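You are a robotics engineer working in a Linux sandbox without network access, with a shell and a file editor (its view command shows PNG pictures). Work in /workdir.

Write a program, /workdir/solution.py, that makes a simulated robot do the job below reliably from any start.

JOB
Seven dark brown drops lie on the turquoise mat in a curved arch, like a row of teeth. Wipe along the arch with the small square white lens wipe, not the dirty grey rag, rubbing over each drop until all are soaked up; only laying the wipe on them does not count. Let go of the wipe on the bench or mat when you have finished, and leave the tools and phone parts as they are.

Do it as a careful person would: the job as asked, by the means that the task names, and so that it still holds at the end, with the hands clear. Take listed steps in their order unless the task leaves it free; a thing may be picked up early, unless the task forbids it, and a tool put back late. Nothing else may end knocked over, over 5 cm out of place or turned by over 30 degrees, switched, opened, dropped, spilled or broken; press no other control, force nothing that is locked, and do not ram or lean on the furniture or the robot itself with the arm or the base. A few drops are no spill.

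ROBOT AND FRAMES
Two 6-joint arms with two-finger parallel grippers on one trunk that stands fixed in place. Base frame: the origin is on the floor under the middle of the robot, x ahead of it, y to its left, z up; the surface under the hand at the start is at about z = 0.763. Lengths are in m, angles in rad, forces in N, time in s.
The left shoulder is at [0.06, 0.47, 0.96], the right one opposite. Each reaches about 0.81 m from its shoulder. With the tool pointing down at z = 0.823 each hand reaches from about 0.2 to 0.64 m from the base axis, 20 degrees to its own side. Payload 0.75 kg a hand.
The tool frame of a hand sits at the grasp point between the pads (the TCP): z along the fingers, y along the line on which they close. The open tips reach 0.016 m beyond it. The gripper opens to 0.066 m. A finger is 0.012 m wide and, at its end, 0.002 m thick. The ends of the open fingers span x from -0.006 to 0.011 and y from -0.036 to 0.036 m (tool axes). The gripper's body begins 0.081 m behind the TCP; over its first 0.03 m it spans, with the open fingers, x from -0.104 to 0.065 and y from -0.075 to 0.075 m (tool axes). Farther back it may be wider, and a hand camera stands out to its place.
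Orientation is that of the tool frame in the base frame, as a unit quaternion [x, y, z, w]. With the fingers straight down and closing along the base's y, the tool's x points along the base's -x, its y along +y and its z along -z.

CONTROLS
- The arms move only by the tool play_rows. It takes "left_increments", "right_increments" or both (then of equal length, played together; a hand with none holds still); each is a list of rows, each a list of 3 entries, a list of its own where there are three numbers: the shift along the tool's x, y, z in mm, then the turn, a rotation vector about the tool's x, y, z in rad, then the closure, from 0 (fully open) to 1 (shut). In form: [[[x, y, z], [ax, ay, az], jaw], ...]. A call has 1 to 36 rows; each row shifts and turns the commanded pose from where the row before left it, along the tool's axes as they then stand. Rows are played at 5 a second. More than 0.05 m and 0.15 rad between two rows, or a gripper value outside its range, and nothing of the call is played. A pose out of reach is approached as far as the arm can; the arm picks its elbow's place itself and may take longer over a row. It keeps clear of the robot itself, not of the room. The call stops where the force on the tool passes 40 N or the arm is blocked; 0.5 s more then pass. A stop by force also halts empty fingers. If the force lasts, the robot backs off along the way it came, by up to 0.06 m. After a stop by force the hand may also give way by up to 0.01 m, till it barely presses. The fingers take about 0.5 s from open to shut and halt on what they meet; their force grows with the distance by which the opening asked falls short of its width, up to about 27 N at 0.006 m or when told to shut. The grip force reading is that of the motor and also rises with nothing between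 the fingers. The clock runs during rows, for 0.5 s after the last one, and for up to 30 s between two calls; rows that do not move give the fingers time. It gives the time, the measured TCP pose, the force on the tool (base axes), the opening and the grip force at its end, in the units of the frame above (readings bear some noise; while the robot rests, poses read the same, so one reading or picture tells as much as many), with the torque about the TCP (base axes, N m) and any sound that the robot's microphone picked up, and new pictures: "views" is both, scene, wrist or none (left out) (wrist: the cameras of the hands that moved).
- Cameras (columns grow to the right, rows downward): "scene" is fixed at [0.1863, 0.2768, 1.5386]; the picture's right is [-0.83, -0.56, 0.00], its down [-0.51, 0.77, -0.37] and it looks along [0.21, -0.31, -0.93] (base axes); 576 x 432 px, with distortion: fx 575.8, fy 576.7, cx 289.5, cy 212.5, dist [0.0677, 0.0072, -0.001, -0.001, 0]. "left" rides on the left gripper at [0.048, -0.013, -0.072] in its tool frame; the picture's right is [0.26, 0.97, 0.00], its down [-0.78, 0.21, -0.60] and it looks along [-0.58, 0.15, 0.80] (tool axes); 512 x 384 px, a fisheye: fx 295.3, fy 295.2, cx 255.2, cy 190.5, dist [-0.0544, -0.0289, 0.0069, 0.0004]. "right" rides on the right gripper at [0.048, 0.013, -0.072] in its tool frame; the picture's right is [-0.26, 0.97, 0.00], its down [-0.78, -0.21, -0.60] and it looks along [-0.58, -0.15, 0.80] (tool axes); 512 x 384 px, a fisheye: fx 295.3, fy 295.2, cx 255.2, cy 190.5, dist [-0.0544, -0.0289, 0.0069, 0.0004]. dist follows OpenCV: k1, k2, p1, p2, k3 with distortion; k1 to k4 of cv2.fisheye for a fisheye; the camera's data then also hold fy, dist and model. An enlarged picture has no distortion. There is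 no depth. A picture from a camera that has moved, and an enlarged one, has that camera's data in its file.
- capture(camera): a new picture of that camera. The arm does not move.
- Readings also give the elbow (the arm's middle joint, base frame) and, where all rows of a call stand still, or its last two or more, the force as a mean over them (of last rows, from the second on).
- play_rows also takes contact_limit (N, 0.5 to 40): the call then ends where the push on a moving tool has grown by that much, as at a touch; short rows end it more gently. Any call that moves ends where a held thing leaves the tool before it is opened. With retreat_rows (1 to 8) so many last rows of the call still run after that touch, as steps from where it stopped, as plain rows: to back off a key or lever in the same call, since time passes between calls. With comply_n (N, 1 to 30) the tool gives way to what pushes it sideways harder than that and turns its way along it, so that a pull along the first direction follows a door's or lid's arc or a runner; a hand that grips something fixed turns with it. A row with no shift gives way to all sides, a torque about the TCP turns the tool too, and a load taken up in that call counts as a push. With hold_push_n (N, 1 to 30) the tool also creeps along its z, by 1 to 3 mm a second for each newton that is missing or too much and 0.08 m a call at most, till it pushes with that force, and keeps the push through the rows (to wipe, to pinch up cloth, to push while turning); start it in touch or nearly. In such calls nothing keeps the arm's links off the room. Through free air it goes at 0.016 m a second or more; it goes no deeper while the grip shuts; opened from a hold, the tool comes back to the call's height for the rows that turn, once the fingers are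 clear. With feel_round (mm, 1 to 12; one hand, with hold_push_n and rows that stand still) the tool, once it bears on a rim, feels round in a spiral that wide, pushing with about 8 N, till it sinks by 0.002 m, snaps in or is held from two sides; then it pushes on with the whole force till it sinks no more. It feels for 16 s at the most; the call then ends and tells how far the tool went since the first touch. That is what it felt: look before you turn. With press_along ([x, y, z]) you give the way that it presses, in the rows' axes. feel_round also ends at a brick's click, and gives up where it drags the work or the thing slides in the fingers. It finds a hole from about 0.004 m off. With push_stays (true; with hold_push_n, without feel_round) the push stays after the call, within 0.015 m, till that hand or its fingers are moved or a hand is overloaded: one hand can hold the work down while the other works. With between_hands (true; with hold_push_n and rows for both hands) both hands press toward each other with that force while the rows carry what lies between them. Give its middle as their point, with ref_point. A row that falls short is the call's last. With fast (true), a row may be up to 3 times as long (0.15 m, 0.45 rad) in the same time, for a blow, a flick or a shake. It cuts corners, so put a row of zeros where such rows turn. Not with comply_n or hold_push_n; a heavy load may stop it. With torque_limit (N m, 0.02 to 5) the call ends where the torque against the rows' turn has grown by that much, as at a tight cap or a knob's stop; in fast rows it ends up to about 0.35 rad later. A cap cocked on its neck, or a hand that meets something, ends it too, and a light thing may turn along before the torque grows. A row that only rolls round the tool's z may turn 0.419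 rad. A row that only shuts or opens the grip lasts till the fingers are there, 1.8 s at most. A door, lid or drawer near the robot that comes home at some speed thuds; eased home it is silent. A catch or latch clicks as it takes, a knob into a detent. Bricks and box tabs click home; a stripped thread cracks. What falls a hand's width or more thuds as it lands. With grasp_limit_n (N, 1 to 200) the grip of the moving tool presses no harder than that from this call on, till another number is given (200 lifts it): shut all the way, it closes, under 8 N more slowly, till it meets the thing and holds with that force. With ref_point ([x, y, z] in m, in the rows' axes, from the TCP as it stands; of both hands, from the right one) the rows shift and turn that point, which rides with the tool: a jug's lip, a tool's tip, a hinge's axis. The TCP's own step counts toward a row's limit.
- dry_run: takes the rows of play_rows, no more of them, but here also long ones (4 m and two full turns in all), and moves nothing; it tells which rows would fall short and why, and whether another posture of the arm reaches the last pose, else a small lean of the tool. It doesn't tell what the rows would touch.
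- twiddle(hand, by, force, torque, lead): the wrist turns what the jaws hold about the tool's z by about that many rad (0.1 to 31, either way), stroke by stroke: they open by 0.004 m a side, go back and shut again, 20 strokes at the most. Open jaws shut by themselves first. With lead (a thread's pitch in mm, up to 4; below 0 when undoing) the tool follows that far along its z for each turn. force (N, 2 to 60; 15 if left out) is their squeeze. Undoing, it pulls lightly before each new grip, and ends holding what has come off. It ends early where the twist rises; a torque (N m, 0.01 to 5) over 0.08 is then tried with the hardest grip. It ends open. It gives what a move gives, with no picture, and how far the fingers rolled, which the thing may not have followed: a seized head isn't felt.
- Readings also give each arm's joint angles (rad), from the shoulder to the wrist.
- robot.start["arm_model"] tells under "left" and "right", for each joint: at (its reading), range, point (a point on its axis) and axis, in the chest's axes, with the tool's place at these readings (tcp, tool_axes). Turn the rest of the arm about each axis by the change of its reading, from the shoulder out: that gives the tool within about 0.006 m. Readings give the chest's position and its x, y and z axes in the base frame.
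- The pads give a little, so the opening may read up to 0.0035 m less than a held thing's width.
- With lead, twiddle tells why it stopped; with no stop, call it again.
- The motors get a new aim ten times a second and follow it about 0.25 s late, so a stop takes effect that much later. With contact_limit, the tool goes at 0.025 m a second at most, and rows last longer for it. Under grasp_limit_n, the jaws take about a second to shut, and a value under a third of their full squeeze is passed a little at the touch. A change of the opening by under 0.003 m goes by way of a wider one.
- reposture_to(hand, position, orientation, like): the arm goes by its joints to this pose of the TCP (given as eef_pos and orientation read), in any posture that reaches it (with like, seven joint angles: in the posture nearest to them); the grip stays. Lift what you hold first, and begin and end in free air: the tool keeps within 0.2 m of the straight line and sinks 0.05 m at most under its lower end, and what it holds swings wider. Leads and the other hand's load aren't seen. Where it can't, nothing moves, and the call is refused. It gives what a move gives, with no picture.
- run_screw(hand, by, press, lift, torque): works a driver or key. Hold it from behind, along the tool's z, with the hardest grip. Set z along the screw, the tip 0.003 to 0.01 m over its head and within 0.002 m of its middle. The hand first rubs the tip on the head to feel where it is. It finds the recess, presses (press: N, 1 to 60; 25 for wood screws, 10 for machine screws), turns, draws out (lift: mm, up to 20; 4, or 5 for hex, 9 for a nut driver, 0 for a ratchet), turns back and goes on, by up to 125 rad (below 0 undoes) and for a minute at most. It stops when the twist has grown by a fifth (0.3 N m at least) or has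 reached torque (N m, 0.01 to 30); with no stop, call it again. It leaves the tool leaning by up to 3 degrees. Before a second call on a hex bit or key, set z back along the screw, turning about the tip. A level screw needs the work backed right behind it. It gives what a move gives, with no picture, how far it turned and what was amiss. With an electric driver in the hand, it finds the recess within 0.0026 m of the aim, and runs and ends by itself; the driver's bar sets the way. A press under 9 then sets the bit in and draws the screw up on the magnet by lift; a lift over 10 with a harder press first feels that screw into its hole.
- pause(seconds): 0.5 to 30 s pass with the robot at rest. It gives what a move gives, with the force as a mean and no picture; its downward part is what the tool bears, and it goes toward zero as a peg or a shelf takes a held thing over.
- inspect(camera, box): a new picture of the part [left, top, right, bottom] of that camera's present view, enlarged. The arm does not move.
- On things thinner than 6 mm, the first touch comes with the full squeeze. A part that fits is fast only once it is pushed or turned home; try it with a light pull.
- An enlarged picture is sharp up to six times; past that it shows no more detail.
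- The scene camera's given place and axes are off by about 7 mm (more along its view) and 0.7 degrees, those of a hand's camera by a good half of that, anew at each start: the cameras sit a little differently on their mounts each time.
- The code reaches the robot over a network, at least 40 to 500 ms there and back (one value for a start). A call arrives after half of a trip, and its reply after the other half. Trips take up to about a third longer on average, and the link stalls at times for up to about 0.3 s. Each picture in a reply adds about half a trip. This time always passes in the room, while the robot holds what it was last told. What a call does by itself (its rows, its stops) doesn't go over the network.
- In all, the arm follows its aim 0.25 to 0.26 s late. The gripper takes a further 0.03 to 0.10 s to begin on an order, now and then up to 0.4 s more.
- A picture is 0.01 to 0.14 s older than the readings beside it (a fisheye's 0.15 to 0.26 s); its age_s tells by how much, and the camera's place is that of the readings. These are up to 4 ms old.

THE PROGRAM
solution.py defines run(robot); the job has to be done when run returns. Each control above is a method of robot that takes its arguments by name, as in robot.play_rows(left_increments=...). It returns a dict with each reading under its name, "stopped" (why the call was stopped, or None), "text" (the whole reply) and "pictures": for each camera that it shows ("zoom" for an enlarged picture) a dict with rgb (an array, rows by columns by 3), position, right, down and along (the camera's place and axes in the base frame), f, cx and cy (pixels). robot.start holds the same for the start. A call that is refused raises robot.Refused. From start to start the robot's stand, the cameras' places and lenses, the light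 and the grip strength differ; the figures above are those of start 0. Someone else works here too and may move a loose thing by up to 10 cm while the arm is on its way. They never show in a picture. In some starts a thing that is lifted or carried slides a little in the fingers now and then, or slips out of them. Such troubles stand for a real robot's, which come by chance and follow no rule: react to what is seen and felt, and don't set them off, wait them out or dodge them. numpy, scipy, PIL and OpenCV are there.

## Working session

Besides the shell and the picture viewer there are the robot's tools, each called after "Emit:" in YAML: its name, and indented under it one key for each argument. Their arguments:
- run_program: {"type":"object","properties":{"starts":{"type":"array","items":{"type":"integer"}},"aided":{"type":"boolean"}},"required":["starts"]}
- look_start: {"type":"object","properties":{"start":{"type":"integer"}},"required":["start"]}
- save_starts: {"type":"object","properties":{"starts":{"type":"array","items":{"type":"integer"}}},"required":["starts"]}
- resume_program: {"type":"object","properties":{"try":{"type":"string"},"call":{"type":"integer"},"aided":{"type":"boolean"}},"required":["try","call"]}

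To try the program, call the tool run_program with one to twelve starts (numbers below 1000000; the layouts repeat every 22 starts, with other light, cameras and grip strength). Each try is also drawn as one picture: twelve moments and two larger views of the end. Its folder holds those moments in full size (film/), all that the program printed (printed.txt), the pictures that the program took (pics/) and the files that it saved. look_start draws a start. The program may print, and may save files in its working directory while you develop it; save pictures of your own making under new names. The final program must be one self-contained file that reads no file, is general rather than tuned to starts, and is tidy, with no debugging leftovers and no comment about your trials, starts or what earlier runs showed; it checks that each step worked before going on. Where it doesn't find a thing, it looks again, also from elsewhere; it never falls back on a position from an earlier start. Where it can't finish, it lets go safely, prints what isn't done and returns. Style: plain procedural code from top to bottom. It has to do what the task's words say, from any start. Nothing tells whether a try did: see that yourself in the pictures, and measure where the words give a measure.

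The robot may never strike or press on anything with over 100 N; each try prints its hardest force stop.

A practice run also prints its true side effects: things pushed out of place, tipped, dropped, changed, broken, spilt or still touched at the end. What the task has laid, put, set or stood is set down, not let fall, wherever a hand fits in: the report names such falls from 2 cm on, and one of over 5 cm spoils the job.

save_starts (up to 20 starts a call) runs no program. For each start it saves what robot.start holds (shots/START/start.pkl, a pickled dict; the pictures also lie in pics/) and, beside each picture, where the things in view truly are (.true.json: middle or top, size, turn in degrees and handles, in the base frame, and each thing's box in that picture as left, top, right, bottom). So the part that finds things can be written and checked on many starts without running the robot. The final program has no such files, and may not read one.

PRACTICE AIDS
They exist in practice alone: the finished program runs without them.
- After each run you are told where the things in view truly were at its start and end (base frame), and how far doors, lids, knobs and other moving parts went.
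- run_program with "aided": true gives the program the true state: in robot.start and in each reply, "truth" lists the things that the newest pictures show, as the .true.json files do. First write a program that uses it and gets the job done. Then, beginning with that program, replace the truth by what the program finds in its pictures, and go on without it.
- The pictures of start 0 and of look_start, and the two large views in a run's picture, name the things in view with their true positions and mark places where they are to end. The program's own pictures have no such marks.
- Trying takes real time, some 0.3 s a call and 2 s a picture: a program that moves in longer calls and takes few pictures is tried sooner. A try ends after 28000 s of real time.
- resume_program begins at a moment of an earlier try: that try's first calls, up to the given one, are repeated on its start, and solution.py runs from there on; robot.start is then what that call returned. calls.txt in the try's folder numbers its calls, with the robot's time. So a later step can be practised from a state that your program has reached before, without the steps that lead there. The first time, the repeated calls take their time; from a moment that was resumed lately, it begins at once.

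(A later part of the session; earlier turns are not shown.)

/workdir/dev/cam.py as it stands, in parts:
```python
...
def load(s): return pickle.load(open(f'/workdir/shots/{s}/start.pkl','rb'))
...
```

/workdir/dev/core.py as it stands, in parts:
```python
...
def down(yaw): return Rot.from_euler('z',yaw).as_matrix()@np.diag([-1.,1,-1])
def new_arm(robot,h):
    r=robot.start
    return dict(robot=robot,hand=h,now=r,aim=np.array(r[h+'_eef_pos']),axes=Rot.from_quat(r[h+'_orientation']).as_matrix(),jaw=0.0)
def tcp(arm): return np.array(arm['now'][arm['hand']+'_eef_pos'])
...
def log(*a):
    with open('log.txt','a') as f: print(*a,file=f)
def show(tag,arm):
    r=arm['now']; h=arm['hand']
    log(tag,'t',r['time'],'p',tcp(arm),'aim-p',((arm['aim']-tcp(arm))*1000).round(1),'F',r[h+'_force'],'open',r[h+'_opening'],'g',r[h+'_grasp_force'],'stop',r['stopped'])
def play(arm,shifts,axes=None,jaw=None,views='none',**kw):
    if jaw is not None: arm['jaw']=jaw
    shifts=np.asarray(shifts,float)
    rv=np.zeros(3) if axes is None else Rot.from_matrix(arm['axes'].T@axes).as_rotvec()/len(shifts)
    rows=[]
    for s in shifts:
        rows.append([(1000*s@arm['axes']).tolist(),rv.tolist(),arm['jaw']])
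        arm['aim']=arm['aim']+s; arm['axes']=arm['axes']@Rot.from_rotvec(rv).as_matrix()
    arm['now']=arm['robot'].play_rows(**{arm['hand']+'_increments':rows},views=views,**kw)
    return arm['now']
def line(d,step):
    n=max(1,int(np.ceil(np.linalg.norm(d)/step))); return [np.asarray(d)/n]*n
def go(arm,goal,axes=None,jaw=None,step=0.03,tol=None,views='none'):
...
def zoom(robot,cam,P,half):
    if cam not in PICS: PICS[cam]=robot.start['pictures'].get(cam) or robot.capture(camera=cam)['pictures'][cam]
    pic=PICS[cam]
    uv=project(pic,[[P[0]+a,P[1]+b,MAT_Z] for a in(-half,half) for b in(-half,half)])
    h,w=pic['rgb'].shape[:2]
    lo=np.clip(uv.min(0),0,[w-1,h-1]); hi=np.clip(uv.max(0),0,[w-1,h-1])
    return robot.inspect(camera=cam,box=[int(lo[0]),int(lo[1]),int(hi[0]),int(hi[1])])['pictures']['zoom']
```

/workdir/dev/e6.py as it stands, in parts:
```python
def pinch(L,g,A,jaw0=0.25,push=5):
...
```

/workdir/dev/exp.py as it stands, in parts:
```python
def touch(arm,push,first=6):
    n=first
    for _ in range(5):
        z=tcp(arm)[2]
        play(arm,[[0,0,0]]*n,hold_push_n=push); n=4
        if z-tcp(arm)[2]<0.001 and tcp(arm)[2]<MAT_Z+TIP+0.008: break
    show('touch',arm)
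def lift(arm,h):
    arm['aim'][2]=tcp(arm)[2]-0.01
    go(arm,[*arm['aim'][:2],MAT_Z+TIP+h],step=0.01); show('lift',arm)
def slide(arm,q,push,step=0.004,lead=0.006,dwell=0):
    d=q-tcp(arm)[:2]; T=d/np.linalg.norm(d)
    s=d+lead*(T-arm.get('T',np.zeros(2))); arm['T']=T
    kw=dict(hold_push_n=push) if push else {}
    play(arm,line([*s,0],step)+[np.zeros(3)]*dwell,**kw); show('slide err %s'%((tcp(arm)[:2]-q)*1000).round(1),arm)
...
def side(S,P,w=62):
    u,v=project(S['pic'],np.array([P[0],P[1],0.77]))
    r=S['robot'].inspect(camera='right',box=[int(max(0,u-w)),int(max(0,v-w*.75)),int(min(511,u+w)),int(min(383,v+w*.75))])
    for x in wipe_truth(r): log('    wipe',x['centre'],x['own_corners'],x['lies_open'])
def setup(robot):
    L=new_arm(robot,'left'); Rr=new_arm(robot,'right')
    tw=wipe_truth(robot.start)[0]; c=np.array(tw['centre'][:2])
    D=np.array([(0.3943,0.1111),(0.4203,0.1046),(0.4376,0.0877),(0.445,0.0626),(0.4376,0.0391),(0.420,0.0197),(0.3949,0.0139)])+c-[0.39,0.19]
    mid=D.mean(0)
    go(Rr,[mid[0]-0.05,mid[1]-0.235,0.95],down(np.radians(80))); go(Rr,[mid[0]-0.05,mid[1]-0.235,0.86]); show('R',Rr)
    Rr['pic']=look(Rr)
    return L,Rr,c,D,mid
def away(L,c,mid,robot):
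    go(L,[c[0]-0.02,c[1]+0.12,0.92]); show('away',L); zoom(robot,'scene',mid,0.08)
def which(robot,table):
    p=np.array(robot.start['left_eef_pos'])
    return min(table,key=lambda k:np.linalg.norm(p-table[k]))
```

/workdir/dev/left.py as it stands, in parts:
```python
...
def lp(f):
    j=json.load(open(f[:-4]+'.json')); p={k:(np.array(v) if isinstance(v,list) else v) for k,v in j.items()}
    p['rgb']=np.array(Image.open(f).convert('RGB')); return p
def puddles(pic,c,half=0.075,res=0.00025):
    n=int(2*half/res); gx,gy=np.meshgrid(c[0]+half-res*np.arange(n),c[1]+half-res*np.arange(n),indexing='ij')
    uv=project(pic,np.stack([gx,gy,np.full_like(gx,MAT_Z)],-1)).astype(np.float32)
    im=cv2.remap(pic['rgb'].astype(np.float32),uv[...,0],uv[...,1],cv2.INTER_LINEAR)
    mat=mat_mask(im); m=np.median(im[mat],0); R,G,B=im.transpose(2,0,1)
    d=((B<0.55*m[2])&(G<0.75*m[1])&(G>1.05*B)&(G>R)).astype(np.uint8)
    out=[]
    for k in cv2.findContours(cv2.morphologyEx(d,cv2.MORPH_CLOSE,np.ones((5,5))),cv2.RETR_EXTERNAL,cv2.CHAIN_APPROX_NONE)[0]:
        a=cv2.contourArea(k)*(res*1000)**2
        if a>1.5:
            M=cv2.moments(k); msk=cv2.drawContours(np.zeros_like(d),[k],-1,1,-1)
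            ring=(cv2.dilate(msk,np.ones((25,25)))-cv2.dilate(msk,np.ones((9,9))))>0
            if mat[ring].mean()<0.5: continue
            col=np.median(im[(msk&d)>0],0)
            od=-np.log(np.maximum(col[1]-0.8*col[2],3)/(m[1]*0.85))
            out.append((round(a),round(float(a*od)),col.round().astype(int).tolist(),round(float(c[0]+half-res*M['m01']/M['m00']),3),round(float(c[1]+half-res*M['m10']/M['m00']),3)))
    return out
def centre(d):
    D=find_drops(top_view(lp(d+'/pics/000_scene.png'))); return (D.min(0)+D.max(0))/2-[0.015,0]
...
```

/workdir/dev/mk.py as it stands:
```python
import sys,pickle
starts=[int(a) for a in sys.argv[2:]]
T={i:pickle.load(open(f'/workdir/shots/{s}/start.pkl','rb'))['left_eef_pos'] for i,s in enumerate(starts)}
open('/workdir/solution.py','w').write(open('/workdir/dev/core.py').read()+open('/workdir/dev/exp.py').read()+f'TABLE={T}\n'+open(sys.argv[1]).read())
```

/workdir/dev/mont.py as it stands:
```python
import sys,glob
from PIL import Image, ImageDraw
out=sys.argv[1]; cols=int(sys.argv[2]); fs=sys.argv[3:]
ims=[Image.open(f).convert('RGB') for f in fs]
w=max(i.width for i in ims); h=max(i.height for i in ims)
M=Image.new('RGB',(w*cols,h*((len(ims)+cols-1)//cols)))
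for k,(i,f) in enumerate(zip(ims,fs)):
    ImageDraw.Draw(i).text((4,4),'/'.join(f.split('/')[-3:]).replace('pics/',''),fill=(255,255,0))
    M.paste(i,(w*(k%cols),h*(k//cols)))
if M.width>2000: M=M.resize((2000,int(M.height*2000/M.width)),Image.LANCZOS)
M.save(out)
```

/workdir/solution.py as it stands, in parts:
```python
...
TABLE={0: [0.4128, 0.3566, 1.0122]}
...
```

View /tmp/m.png

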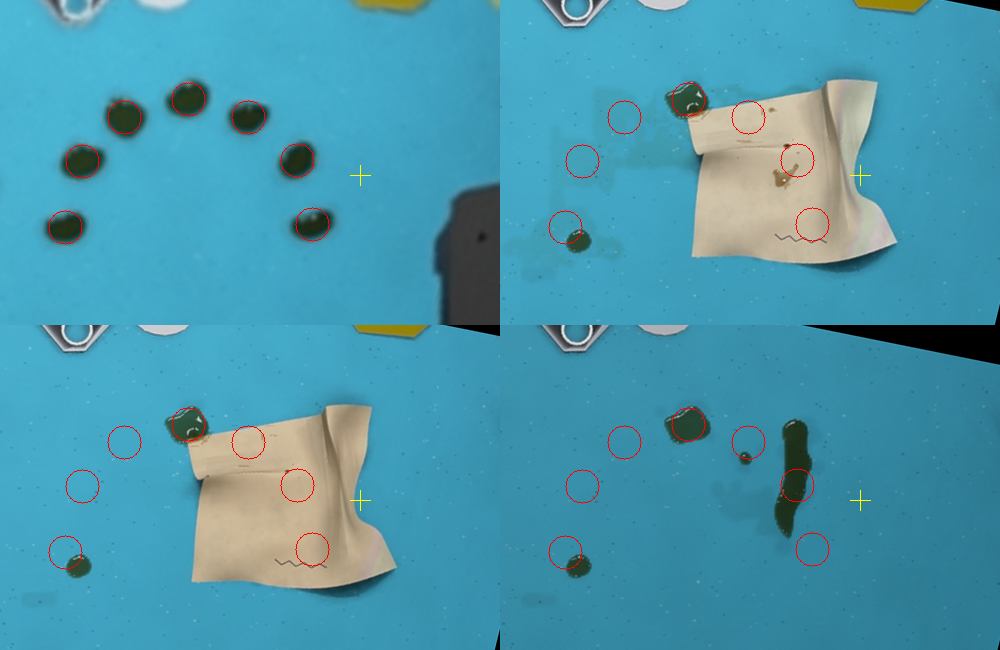

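```bash
cd /workdir; python3 - <<'E'
s=open('dev/left.py').read()
s=s.replace("od=-np.log(np.maximum(col[1]-0.8*col[2],3)/(m[1]*0.85))","g=np.where(d>0,G,col[1])[msk>0]; od=np.mean(-2.2*np.log(g/np.median(G[ring&mat])))")
open('dev/left.py','w').write(s)
E
python3 dev/left.py runs/005_start{0,1,2} runs/006_start{1,2,7,10,11} runs/009_start{0,1,2,7} | grep -v -E "109_|112_|108_zoom.png area 39|111_|114_|117_"; python3 - <<'E'
import sys; sys.path.insert(0,'/workdir/dev')
from left import *
c=centre('runs/009_start2')
for f in ['runs/010_start2/pics/065_zoom.png','runs/008_start2/pics/050_zoom.png','runs/008_start2/pics/070_zoom.png','runs/008_start2/pics/088_zoom.png','runs/005_start2/pics/004_zoom.png']: print(f,[x[:2] for x in puddles(lp(f),c)])
E
```

```text
runs/005_start0/pics/004_zoom.png area 1114 vol 2721 7
runs/005_start0/pics/057_zoom.png area 1501 vol 3295 4
runs/005_start0/pics/084_zoom.png area 1608 vol 3440 4
runs/005_start1/pics/004_zoom.png area 1216 vol 3139 7
runs/005_start1/pics/053_zoom.png area 483 vol 934 5
runs/005_start1/pics/079_zoom.png area 611 vol 1065 3
runs/005_start1/pics/106_zoom.png area 651 vol 1107 4
runs/005_start2/pics/004_zoom.png area 1123 vol 2800 7
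runs/005_start2/pics/053_zoom.png area 459 vol 824 3
runs/005_start2/pics/079_zoom.png area 410 vol 790 4
runs/005_start2/pics/105_zoom.png area 393 vol 749 5
runs/006_start1/pics/047_zoom.png area 574 vol 1061 3
runs/006_start2/pics/048_zoom.png area 387 vol 742 2
runs/006_start7/pics/108_zoom.png area 458 vol 866 4
runs/006_start10/pics/058_zoom.png area 1585 vol 3351 4
runs/006_start11/pics/046_zoom.png area 463 vol 868 4
runs/009_start0/pics/055_zoom.png area 519 vol 857 5
runs/009_start1/pics/036_zoom.png area 587 vol 1179 3
runs/009_start1/pics/053_zoom.png area 585 vol 1186 3
runs/009_start1/pics/071_zoom.png area 532 vol 827 5
runs/009_start1/pics/088_zoom.png area 532 vol 827 5
runs/009_start1/pics/105_zoom.png area 521 vol 881 5
runs/009_start2/pics/043_zoom.png area 196 vol 313 2
runs/009_start2/pics/046_zoom.png area 195 vol 310 2
runs/009_start7/pics/074_zoom.png area 547 vol 933 4
runs/010_start2/pics/065_zoom.png [(55, 93), (12, 18), (362, 763), (160, 251)]
runs/008_start2/pics/050_zoom.png [(207, 340), (178, 428)]
runs/008_start2/pics/070_zoom.png [(209, 348), (177, 427)]
runs/008_start2/pics/088_zoom.png [(8, 13), (200, 308), (196, 446)]
runs/005_start2/pics/004_zoom.png [(148, 376), (137, 360), (175, 415), (145, 380), (145, 390), (195, 450), (178, 429)]
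```

```bash
cd /workdir; python3 - <<'E'
import json,glob,collections
n=collections.Counter()
for f in glob.glob('shots/*/pics/*.true.json'):
    d=json.load(open(f)); d=d if isinstance(d,list) else d.get('things',d)
    for x in d: n[x['name']]+=1
print(sorted(n))
E
cat > dev/e7.py <<'E'
def run(robot):
    mid=[0.41,0.115]
    for k in range(4):
        for _ in range(2): robot.pause(seconds=30)
        zoom(robot,'scene',mid,0.08)
    L=new_arm(robot,'left'); L['jaw']=0.65
    g=np.array([0.42,0.05])
    go(L,[*g,0.85],down(0)); go(L,[*g,0.80],tol=0.003);  go(L,[*g,0.7835],tol=0.0015,step=0.004); show('low',L); robot.capture(camera='left')
    play(L,[[0,0,0]]*2,jaw=1.0,grasp_limit_n=1); show('close',L)
    go(L,[*g,0.80],step=0.004); show('up',L)
    go(L,[0.39,0.0,0.81],step=0.004); go(L,[0.36,0.0,0.86],step=0.005); show('up',L); robot.capture(camera='right')
    go(L,[0.33,0.12,0.87]); robot.pause(seconds=3); robot.capture(camera='right')
    away(L,np.array([0.39,0.24]),mid,robot)
E
python3 dev/mk.py dev/e7.py 2
```

```text
['abrasive pad', 'backlight panel', 'black tweezers', 'black tweezers arm', 'charging cable', 'charging port flex', 'circuit strip', 'contact strip', 'crumpled tape', 'data plug', 'film tab', 'flux syringe', 'flux syringe plunger', 'foil scrap', 'frame clip', 'glue crumb', 'glue syringe', 'glue syringe plunger', 'graphite sheet', 'hash key', 'keypad phone', 'laminator lid', 'laminator power switch', 'laminator start button', 'lens ring', 'lens wipe', 'memory card', 'new screen', 'nine key', 'okay key', 'open phone frame', 'plastic disc', 'plastic spacer', 'polariser film', 'precision screwdriver', 'six key', 'spray pump', 'steel spatula', 'steel spudger', 'steel tweezers', 'steel tweezers arm', 'tape scrap', 'tape wad', 'thermal pad', 'three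 key', 'toothbrush head', 'two key', 'vacuum laminator']
```

Emit:
resume_program:
  try: "009_start2"
  call: 38

```text
start 2: the program ran to its end; ended at 340 s after 30 calls; force stops 0; side effects: wipe is still touched; picture: runs/011_start2/film.png
truly, at the start (base frame, m): lens wipe middle [0.39, 0.24, 0.764], its own corners [[0.365, 0.292, 0.767], [0.343, 0.206, 0.763], [0.415, 0.189, 0.764], [0.436, 0.274, 0.766]], 100% lying open; steel spatula middle [0.358, -0.054, 0.765], turned 54.0 degrees; new screen middle [0.443, 0.38, 0.769], turned -178.0 degrees; spray pump middle [0.635, 0.427, 0.924], slid to -0.0 (shut 0.0, open 0.006); open phone frame middle [0.435, 0.378, 0.765], turned 179.0 degrees; black tweezers arm middle [0.396, -0.049, 0.767], turned to 3.0 degrees (shut 3.0, open 0.0); backlight panel middle [0.427, 0.375, 0.761], turned -177.0 degrees; film tab middle [0.397, 0.336, 0.76], turned -90.0 degrees; black tweezers middle [0.403, -0.045, 0.764], turned 29.0 degrees; glue crumb middle [0.347, -0.119, 0.764], turned -90.0 degrees; glue syringe plunger middle [0.417, -0.058, 0.766], slid to 0.0 (shut 0.0, open 0.019); charging port flex middle [0.484, 0.266, 0.766], turned -118.0 degrees; contact strip middle [0.344, 0.427, 0.76], turned -90.0 degrees; contact strip middle [0.338, 0.429, 0.76], turned -90.0 degrees; glue syringe middle [0.449, -0.039, 0.766], turned -150.0 degrees; tape wad middle [0.341, 0.442, 0.761], turned -90.0 degrees
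truly, at the end (base frame, m): lens wipe middle [0.417, 0.387, 0.834], its own corners [[0.408, 0.391, 0.813], [0.396, 0.374, 0.832], [0.442, 0.382, 0.831], [0.438, 0.386, 0.801]], 13% lying open; flux syringe plunger middle [0.387, -0.14, 0.766], slid to 0.0 (shut 0.0, open 0.019); new screen middle [0.443, 0.38, 0.769], turned -178.0 degrees; glue crumb middle [0.347, -0.119, 0.764], turned -90.0 degrees; open phone frame middle [0.435, 0.378, 0.765], turned 179.0 degrees; flux syringe middle [0.424, -0.129, 0.766], turned -164.0 degrees; backlight panel middle [0.427, 0.375, 0.761], turned -177.0 degrees; steel tweezers arm middle [0.413, -0.158, 0.767], turned to 3.0 degrees (shut 3.0, open 0.0); steel tweezers middle [0.419, -0.156, 0.764], turned 16.0 degrees; data plug middle [0.341, -0.181, 0.768], turned 165.0 degrees; steel spatula middle [0.358, -0.054, 0.765], turned 54.0 degrees; film tab middle [0.397, 0.336, 0.76], turned -90.0 degrees; black tweezers arm middle [0.396, -0.049, 0.767], turned to 3.0 degrees (shut 3.0, open 0.0); black tweezers middle [0.403, -0.045, 0.764], turned 29.0 degrees; glue syringe plunger middle [0.417, -0.058, 0.766], slid to 0.0 (shut 0.0, open 0.019); abrasive pad middle [0.358, -0.213, 0.767], turned -91.0 degrees
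truly, parts that move: spray pump slides from 0 (shut) to 6 (open) mm: -0 at the start, -0 to -0 on the way, -0 at the end; black tweezers arm turns from 3 (shut) to 0 (open) degrees: 3 at the start, 3 to 3 on the way, 3 at the end; glue syringe plunger slides from 0 (shut) to 19 (open) mm: 0 at the start, 0 to 0 on the way, 0 at the end; flux syringe plunger slides from 0 (shut) to 19 (open) mm: 0 at the start, 0 to 0 on the way, 0 at the end; steel tweezers arm turns from 3 (shut) to 0 (open) degrees: 3 at the start, 3 to 3 on the way, 3 at the end
```

```bash
cd /workdir; cut -c1-220 runs/011_start2/log.txt; python3 dev/mont.py /tmp/m.png 3 runs/011_start2/pics/*zoom.png runs/011_start2/pics/*right.png runs/011_start2/pics/*left.png
```

```text
low t 322.8 p [0.4208 0.0504 0.7834] aim-p [ -2.1  -2.3 -10.3] F [-13.0, 15.3, 4.2] open 0.0223 g 0.0 stop None
close t 325.2 p [0.4209 0.0489 0.7829] aim-p [-2.2 -0.8 -9.8] F [-2.9, 3.2, 3.7] open 0.0018 g 1.4 stop None
up t 327.4 p [0.4168 0.055  0.785 ] aim-p [ 3.2 -5.  15. ] F [3.6, -5.5, -7.5] open 0.0018 g 1.5 stop None
up t 330.5 p [0.4085 0.0359 0.8018] aim-p [-48.5 -35.9  58.2] F [-11.3, 17.3, -2.9] open 0.0018 g 1.3 stop None
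away t 339.2 p [0.4171 0.3879 0.8657] aim-p [-47.1 -27.9  54.3] F [12.7, -2.6, -5.9] open 0.0018 g 1.2 stop None
```

View /tmp/m.png

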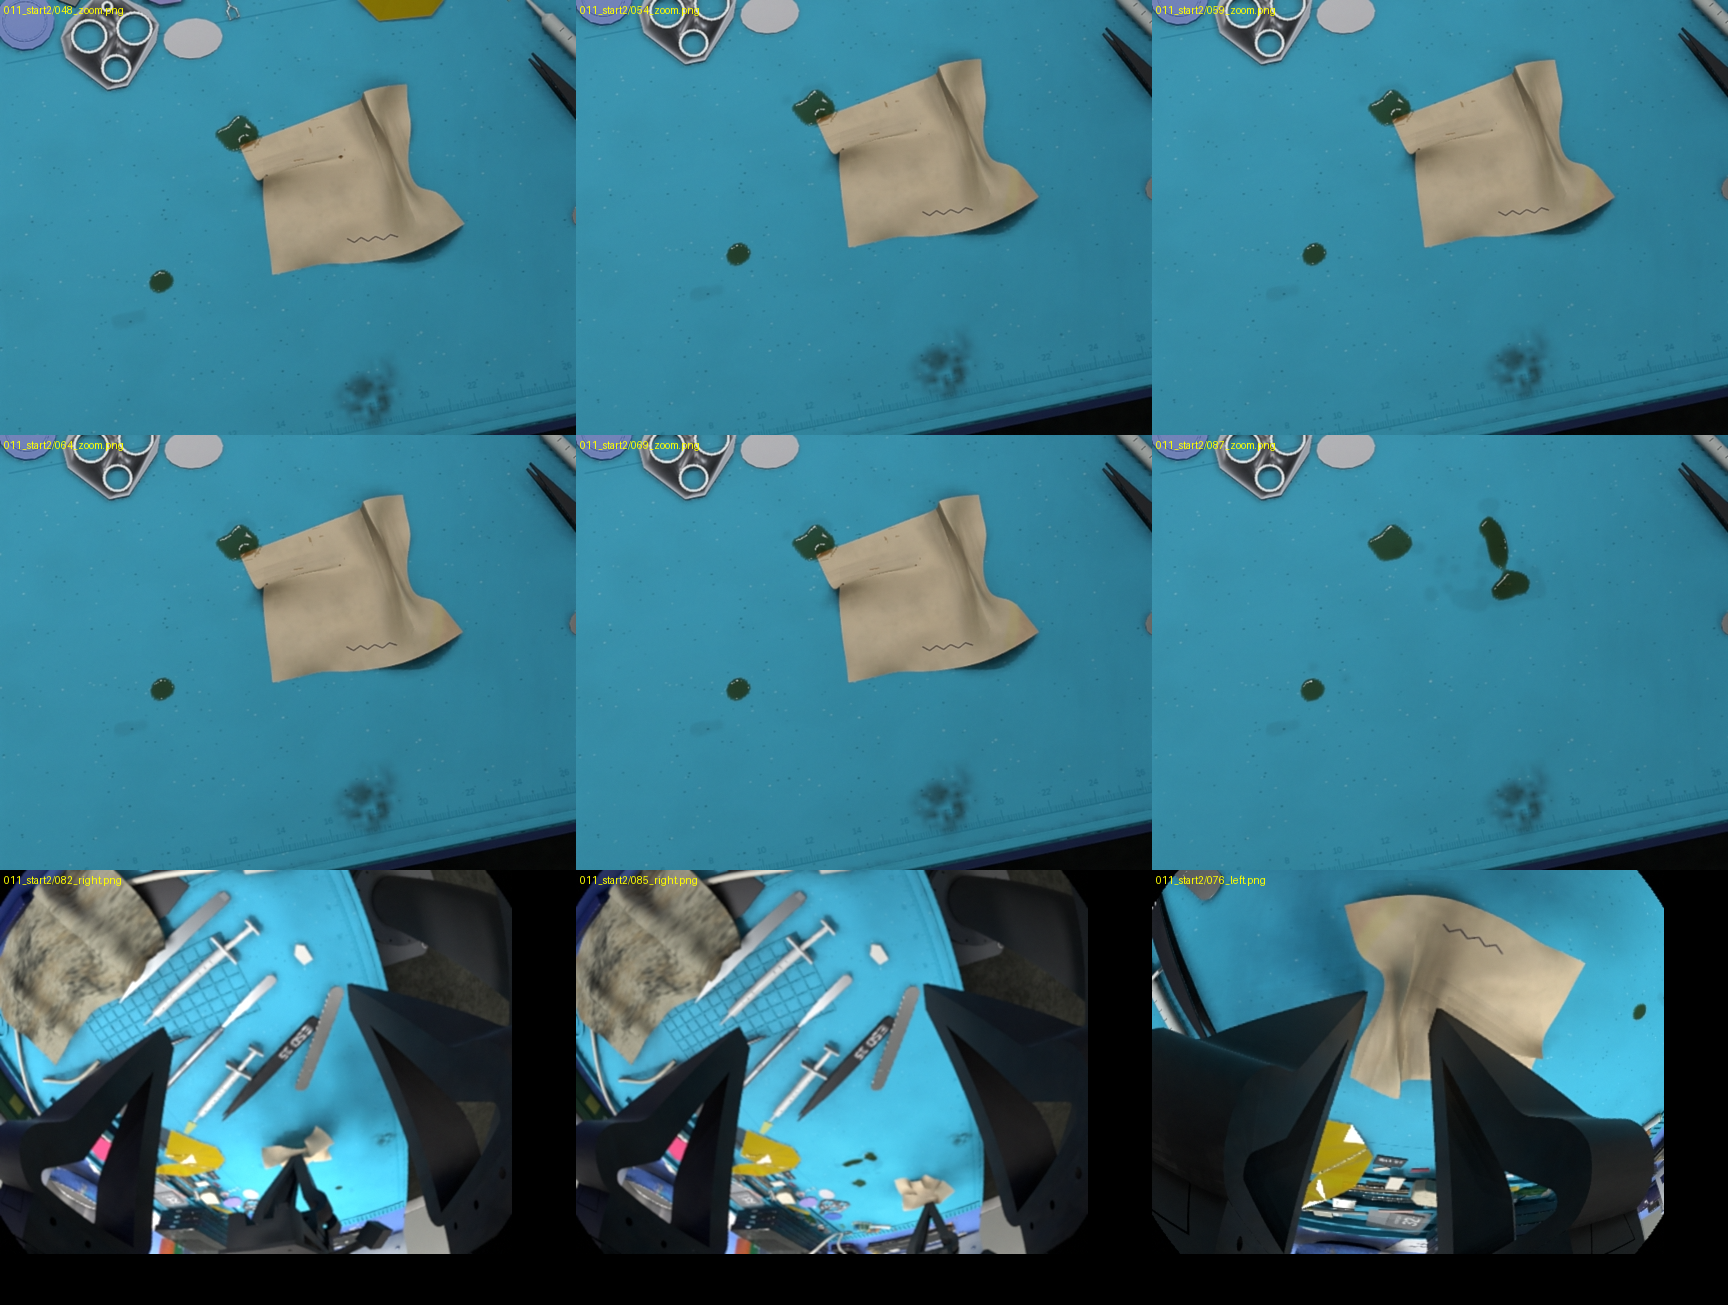

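```bash
cd /workdir; nproc; python3 - <<'E'
s=open('dev/core.py').read()
s=s.replace("""views=views,**kw)
    return arm['now']""","""views=views,**kw)
    if arm['now']['stopped']:
        log('STOP',arm['now']['stopped'],arm['now']['text'][:300]); arm['aim']=tcp(arm); arm['axes']=Rot.from_quat(arm['now'][arm['hand']+'_orientation']).as_matrix()
    return arm['now']""")
open('dev/core.py','w').write(s)
s=open('dev/e6.py').read()
open('dev/e8.py','w').write(s[:s.index('def run')]+'''
def slow(L,path,push,S,dwell=0):
    go(L,[*path[0],0.82]); go(L,[*path[0],0.79],tol=0.004); touch(L,push); L.pop('T',None)
    for q in path[1:]: slide(L,q,push,step=0.002,dwell=dwell)
    side(S,tcp(L))
    lift(L,0.05)
def run(robot):
    v=which(robot,TABLE); log('variant',v)
    L,S,c,D,mid=setup(robot)
    A=down(np.radians(-14))
    path=np.array([D[0]+0.7*(D[0]-D[1]),*D,D[-1]+0.5*(D[-1]-D[-2])])
    z0=pinch(L,c+[0.005,0],A)
    slow(L,path[:5],2,S,3); away(L,c,mid,robot)
    if v in (0,1):
        o=np.array([c[0]-0.025,c[1]-0.045])
        for k in range(2):
            go(L,[*o,0.82]); go(L,[*o,0.79],tol=0.004); touch(L,[2,5][v])
            for rep in range(8):
                t=np.linspace(0,1,37); P=np.stack([0.03*np.sin(2*np.pi*t),0.055*np.sin(2*np.pi*4*t)*0.9],-1)
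                play(L,[[*d,0] for d in np.diff(P,axis=0)],hold_push_n=[2,5][v]); show('rub',L)
            side(S,tcp(L)); lift(L,0.05); away(L,c,o,robot)
            slow(L,path[4:],2,S,3); away(L,c,mid,robot)
    else:
        if v==3:
            go(L,[c[0]-0.02,c[1]-0.03,0.83]); go(L,[c[0]-0.02,c[1]-0.03,0.80],tol=0.004)
        for k in range(30):
            robot.pause(seconds=30)
            if k%10==9: side(S,tcp(L))
        slow(L,path[4:],2,S,3); away(L,c,mid,robot)
''')
E
python3 dev/mk.py dev/e8.py 0 1 2
```

```text
2
```

Emit:
run_program:
  starts: [0,1,2]
  aided: true

```text
start 0: the program ran to its end; ended at 272 s after 105 calls; force stops 12, the hardest at 40 N; side effects: wipe is still touched; picture: runs/012_start0/film.png
truly, at the start (base frame, m): lens wipe middle [0.39, 0.19, 0.764], its own corners [[0.365, 0.242, 0.767], [0.343, 0.156, 0.763], [0.415, 0.139, 0.764], [0.436, 0.224, 0.766]], 100% lying open; film tab middle [0.397, 0.286, 0.76], turned -90.0 degrees; new screen middle [0.443, 0.33, 0.769], turned -178.0 degrees; backlight panel middle [0.426, 0.325, 0.761], turned -177.0 degrees; open phone frame middle [0.435, 0.328, 0.765], turned 179.0 degrees; contact strip middle [0.344, 0.377, 0.76], turned -90.0 degrees; contact strip middle [0.338, 0.379, 0.76], turned -90.0 degrees; tape wad middle [0.341, 0.392, 0.761], turned -90.0 degrees; charging port flex middle [0.484, 0.216, 0.766], turned -118.0 degrees; toothbrush head middle [0.473, 0.194, 0.769], turned -43.0 degrees; steel spatula middle [0.358, -0.104, 0.765], turned 54.0 degrees; black tweezers arm middle [0.396, -0.099, 0.767], turned to 3.0 degrees (shut 3.0, open 0.0); black tweezers middle [0.403, -0.095, 0.764], turned 29.0 degrees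; glue syringe plunger middle [0.417, -0.108, 0.766], slid to 0.0 (shut 0.0, open 0.019); circuit strip middle [0.516, 0.183, 0.763], turned -90.0 degrees; keypad phone middle [0.561, 0.324, 0.767], turned -94.0 degrees
truly, at the end (base frame, m): lens wipe middle [0.375, 0.299, 0.894], its own corners [[0.374, 0.304, 0.893], [0.367, 0.298, 0.892], [0.378, 0.293, 0.892], [0.387, 0.304, 0.893]], 7% lying open; flux syringe plunger middle [0.387, -0.19, 0.766], slid to 0.0 (shut 0.0, open 0.019); glue crumb middle [0.347, -0.169, 0.764], turned -90.0 degrees; flux syringe middle [0.424, -0.179, 0.766], turned -164.0 degrees; steel tweezers arm middle [0.413, -0.208, 0.767], turned to 3.0 degrees (shut 3.0, open 0.0); steel tweezers middle [0.419, -0.206, 0.764], turned 16.0 degrees; data plug middle [0.341, -0.231, 0.768], turned 165.0 degrees; steel spatula middle [0.358, -0.104, 0.765], turned 54.0 degrees; black tweezers arm middle [0.396, -0.099, 0.767], turned to 3.0 degrees (shut 3.0, open 0.0); black tweezers middle [0.403, -0.095, 0.764], turned 29.0 degrees; glue syringe plunger middle [0.417, -0.108, 0.766], slid to 0.0 (shut 0.0, open 0.019); abrasive pad middle [0.358, -0.263, 0.767], turned -91.0 degrees; back film middle [0.419, -0.246, 0.766], turned -90.0 degrees; steel spudger middle [0.442, -0.13, 0.766], turned 23.0 degrees; glue syringe middle [0.449, -0.089, 0.766], turned -150.0 degrees; film tab middle [0.397, 0.286, 0.76], turned -90.0 degrees
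truly, parts that move: black tweezers arm turns from 3 (shut) to 0 (open) degrees: 3 at the start, 3 to 3 on the way, 3 at the end; glue syringe plunger slides from 0 (shut) to 19 (open) mm: 0 at the start, 0 to 0 on the way, 0 at the end; flux syringe plunger slides from 0 (shut) to 19 (open) mm: 0 at the start, 0 to 0 on the way, 0 at the end; steel tweezers arm turns from 3 (shut) to 0 (open) degrees: 3 at the start, 3 to 3 on the way, 3 at the end

start 1: the program ran to its end; ended at 151 s after 86 calls; force stops 16, the hardest at 60 N; side effects: wipe is still touched; picture: runs/012_start1/film.png
truly, at the start (base frame, m): lens wipe middle [0.34, 0.24, 0.764], its own corners [[0.315, 0.292, 0.767], [0.293, 0.207, 0.763], [0.365, 0.189, 0.764], [0.386, 0.274, 0.766]], 100% lying open; steel spatula middle [0.308, -0.054, 0.765], turned 54.0 degrees; black tweezers arm middle [0.346, -0.049, 0.767], turned to 3.0 degrees (shut 3.0, open 0.0); black tweezers middle [0.353, -0.045, 0.764], turned 29.0 degrees; glue syringe plunger middle [0.367, -0.057, 0.766], slid to 0.0 (shut 0.0, open 0.019); glue syringe middle [0.399, -0.039, 0.766], turned -150.0 degrees; glue crumb middle [0.297, -0.119, 0.764], turned -90.0 degrees; steel spudger middle [0.392, -0.08, 0.766], turned 23.0 degrees; tape scrap middle [0.44, -0.014, 0.763], turned -90.0 degrees; flux syringe plunger middle [0.337, -0.14, 0.766], slid to 0.0 (shut 0.0, open 0.019); flux syringe middle [0.374, -0.129, 0.766], turned -164.0 degrees; crumpled tape middle [0.469, 0.019, 0.773], turned -91.0 degrees; memory card middle [0.461, 0.066, 0.763], turned -90.0 degrees; plastic disc middle [0.441, 0.12, 0.763], turned -90.0 degrees; spray pump middle [0.585, 0.427, 0.924], slid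 to -0.0 (shut 0.0, open 0.006); thermal pad middle [0.479, 0.072, 0.768], turned -90.0 degrees
truly, at the end (base frame, m): lens wipe middle [0.33, 0.35, 0.89], its own corners [[0.34, 0.348, 0.873], [0.331, 0.351, 0.886], [0.329, 0.347, 0.897], [0.335, 0.346, 0.88]], 3% lying open; flux syringe plunger middle [0.337, -0.14, 0.766], slid to 0.0 (shut 0.0, open 0.019); glue crumb middle [0.297, -0.119, 0.764], turned -90.0 degrees; flux syringe middle [0.374, -0.129, 0.766], turned -164.0 degrees; steel tweezers arm middle [0.363, -0.158, 0.767], turned to 3.0 degrees (shut 3.0, open 0.0); steel tweezers middle [0.369, -0.156, 0.764], turned 16.0 degrees; data plug middle [0.291, -0.18, 0.768], turned 165.0 degrees; steel spatula middle [0.308, -0.054, 0.765], turned 54.0 degrees; black tweezers arm middle [0.346, -0.049, 0.767], turned to 3.0 degrees (shut 3.0, open 0.0); black tweezers middle [0.353, -0.045, 0.764], turned 29.0 degrees; glue syringe plunger middle [0.367, -0.057, 0.766], slid to 0.0 (shut 0.0, open 0.019); abrasive pad middle [0.308, -0.213, 0.767], turned -91.0 degrees; back film middle [0.369, -0.196, 0.766], turned -90.0 degrees; steel spudger middle [0.392, -0.08, 0.766], turned 23.0 degrees; glue syringe middle [0.399, -0.039, 0.766], turned -150.0 degrees; film tab middle [0.347, 0.336, 0.76], turned -90.0 degrees
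truly, parts that move: black tweezers arm turns from 3 (shut) to 0 (open) degrees: 3 at the start, 3 to 3 on the way, 3 at the end; glue syringe plunger slides from 0 (shut) to 19 (open) mm: 0 at the start, 0 to 0 on the way, 0 at the end; flux syringe plunger slides from 0 (shut) to 19 (open) mm: 0 at the start, 0 to 0 on the way, 0 at the end; spray pump slides from 0 (shut) to 6 (open) mm: -0 at the start, -0 to -0 on the way, -0 at the end; steel tweezers arm turns from 3 (shut) to 0 (open) degrees: 3 at the start, 3 to 3 on the way, 3 at the end

start 2: the program ran to its end; ended at 1002 s after 71 calls; force stops 0; side effects: wipe is still touched; picture: runs/012_start2/film.png
truly, at the start (base frame, m): lens wipe middle [0.39, 0.24, 0.764], its own corners [[0.365, 0.292, 0.767], [0.343, 0.206, 0.763], [0.415, 0.189, 0.764], [0.436, 0.274, 0.766]], 100% lying open; steel spatula middle [0.358, -0.054, 0.765], turned 54.0 degrees; new screen middle [0.443, 0.38, 0.769], turned -178.0 degrees; spray pump middle [0.635, 0.427, 0.924], slid to -0.0 (shut 0.0, open 0.006); open phone frame middle [0.435, 0.378, 0.765], turned 179.0 degrees; black tweezers arm middle [0.396, -0.049, 0.767], turned to 3.0 degrees (shut 3.0, open 0.0); backlight panel middle [0.427, 0.375, 0.761], turned -177.0 degrees; film tab middle [0.397, 0.336, 0.76], turned -90.0 degrees; black tweezers middle [0.403, -0.045, 0.764], turned 29.0 degrees; glue crumb middle [0.347, -0.119, 0.764], turned -90.0 degrees; glue syringe plunger middle [0.417, -0.058, 0.766], slid to 0.0 (shut 0.0, open 0.019); charging port flex middle [0.484, 0.266, 0.766], turned -118.0 degrees; contact strip middle [0.344, 0.427, 0.76], turned -90.0 degrees; contact strip middle [0.338, 0.429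, 0.76], turned -90.0 degrees; glue syringe middle [0.449, -0.039, 0.766], turned -150.0 degrees; tape wad middle [0.341, 0.442, 0.761], turned -90.0 degrees
truly, at the end (base frame, m): lens wipe middle [0.375, 0.367, 0.894], its own corners [[0.375, 0.385, 0.865], [0.354, 0.369, 0.903], [0.38, 0.357, 0.896], [0.392, 0.363, 0.877]], 15% lying open; flux syringe plunger middle [0.387, -0.14, 0.766], slid to 0.0 (shut 0.0, open 0.019); glue crumb middle [0.347, -0.119, 0.764], turned -90.0 degrees; flux syringe middle [0.424, -0.129, 0.766], turned -164.0 degrees; steel tweezers arm middle [0.413, -0.158, 0.767], turned to 3.0 degrees (shut 3.0, open 0.0); steel tweezers middle [0.419, -0.156, 0.764], turned 16.0 degrees; data plug middle [0.341, -0.181, 0.768], turned 165.0 degrees; steel spatula middle [0.358, -0.054, 0.765], turned 54.0 degrees; black tweezers arm middle [0.396, -0.049, 0.767], turned to 3.0 degrees (shut 3.0, open 0.0); black tweezers middle [0.403, -0.045, 0.764], turned 29.0 degrees; glue syringe plunger middle [0.417, -0.058, 0.766], slid to 0.0 (shut 0.0, open 0.019); abrasive pad middle [0.358, -0.213, 0.767], turned -91.0 degrees; back film middle [0.419, -0.196, 0.766], turned -90.0 degrees; steel spudger middle [0.442, -0.08, 0.766], turned 23.0 degrees; glue syringe middle [0.449, -0.039, 0.766], turned -150.0 degrees; film tab middle [0.397, 0.336, 0.76], turned -90.0 degrees
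truly, parts that move: spray pump slides from 0 (shut) to 6 (open) mm: -0 at the start, -0 to -0 on the way, -0 at the end; black tweezers arm turns from 3 (shut) to 0 (open) degrees: 3 at the start, 3 to 3 on the way, 3 at the end; glue syringe plunger slides from 0 (shut) to 19 (open) mm: 0 at the start, 0 to 0 on the way, 0 at the end; flux syringe plunger slides from 0 (shut) to 19 (open) mm: 0 at the start, 0 to 0 on the way, 0 at the end; steel tweezers arm turns from 3 (shut) to 0 (open) degrees: 3 at the start, 3 to 3 on the way, 3 at the end
```

```bash
cd /workdir; python3 dev/mont.py /tmp/m.png 5 runs/012_start{0,1,2}/pics/*zoom.png; python3 dev/left.py runs/012_start*; grep -h -E "PINCH|close" runs/012_start*/log.txt | cut -c1-160; grep -m3 STOP runs/012_start0/log.txt | cut -c1-400
```

```text
runs/012_start0/pics/051_zoom.png area 702 vol 1449 3
runs/012_start0/pics/076_zoom.png area 307 vol 546 1
runs/012_start0/pics/092_zoom.png area 468 vol 912 2
runs/012_start0/pics/120_zoom.png area 160 vol 234 3
runs/012_start0/pics/135_zoom.png area 425 vol 791 5
runs/012_start1/pics/033_zoom.png area 742 vol 1610 3
runs/012_start1/pics/054_zoom.png area 0 vol 0 0
runs/012_start1/pics/071_zoom.png area 574 vol 1130 3
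runs/012_start1/pics/091_zoom.png area 0 vol 0 0
runs/012_start1/pics/108_zoom.png area 441 vol 1018 3
runs/012_start2/pics/032_zoom.png area 664 vol 1438 3
runs/012_start2/pics/102_zoom.png area 422 vol 830 4
close t 17.3 p [0.3964 0.1893 0.7787] aim-p [-4.3 -0.1 10.3] F [-4.8, 6.4, 9.4] open 0.0003 g 19.3 stop None
close t 30.0 p [0.3961 0.1904 0.7782] aim-p [-4.8  1.1  8.5] F [0.4, 1.6, 13.9] open 0.0002 g 21.2 stop None
close t 45.9 p [0.396  0.1882 0.7792] aim-p [-3.1  1.9  9.1] F [0.2, -1.1, 12.0] open 0.0019 g 5.2 stop None
PINCHED 2
close t 15.8 p [0.346  0.2393 0.7807] aim-p [-3.7  0.9  8.3] F [-1.6, 1.2, 12.6] open 0.0017 g 28.7 stop None
PINCHED 0
close t 16.0 p [0.3938 0.2374 0.7805] aim-p [-3.3  2.1  6.5] F [-5.2, 3.0, 12.2] open 0.0014 g 32.9 stop None
PINCHED 0
STOP stopped in row 13 (left hand): the force on the tool passed its limit at 40 N (the readings are from after the stop); the commanded pose is now the measured one time: 104.6
STOP stopped in row 19 (left hand): the force on the tool passed its limit at 40 N (the readings are from after the stop); the commanded pose is now the measured one time: 117.6
STOP stopped in row 7 (left hand): the force on the tool passed its limit at 40 N (the readings are from after the stop); the commanded pose is now the measured one time: 119.9
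```

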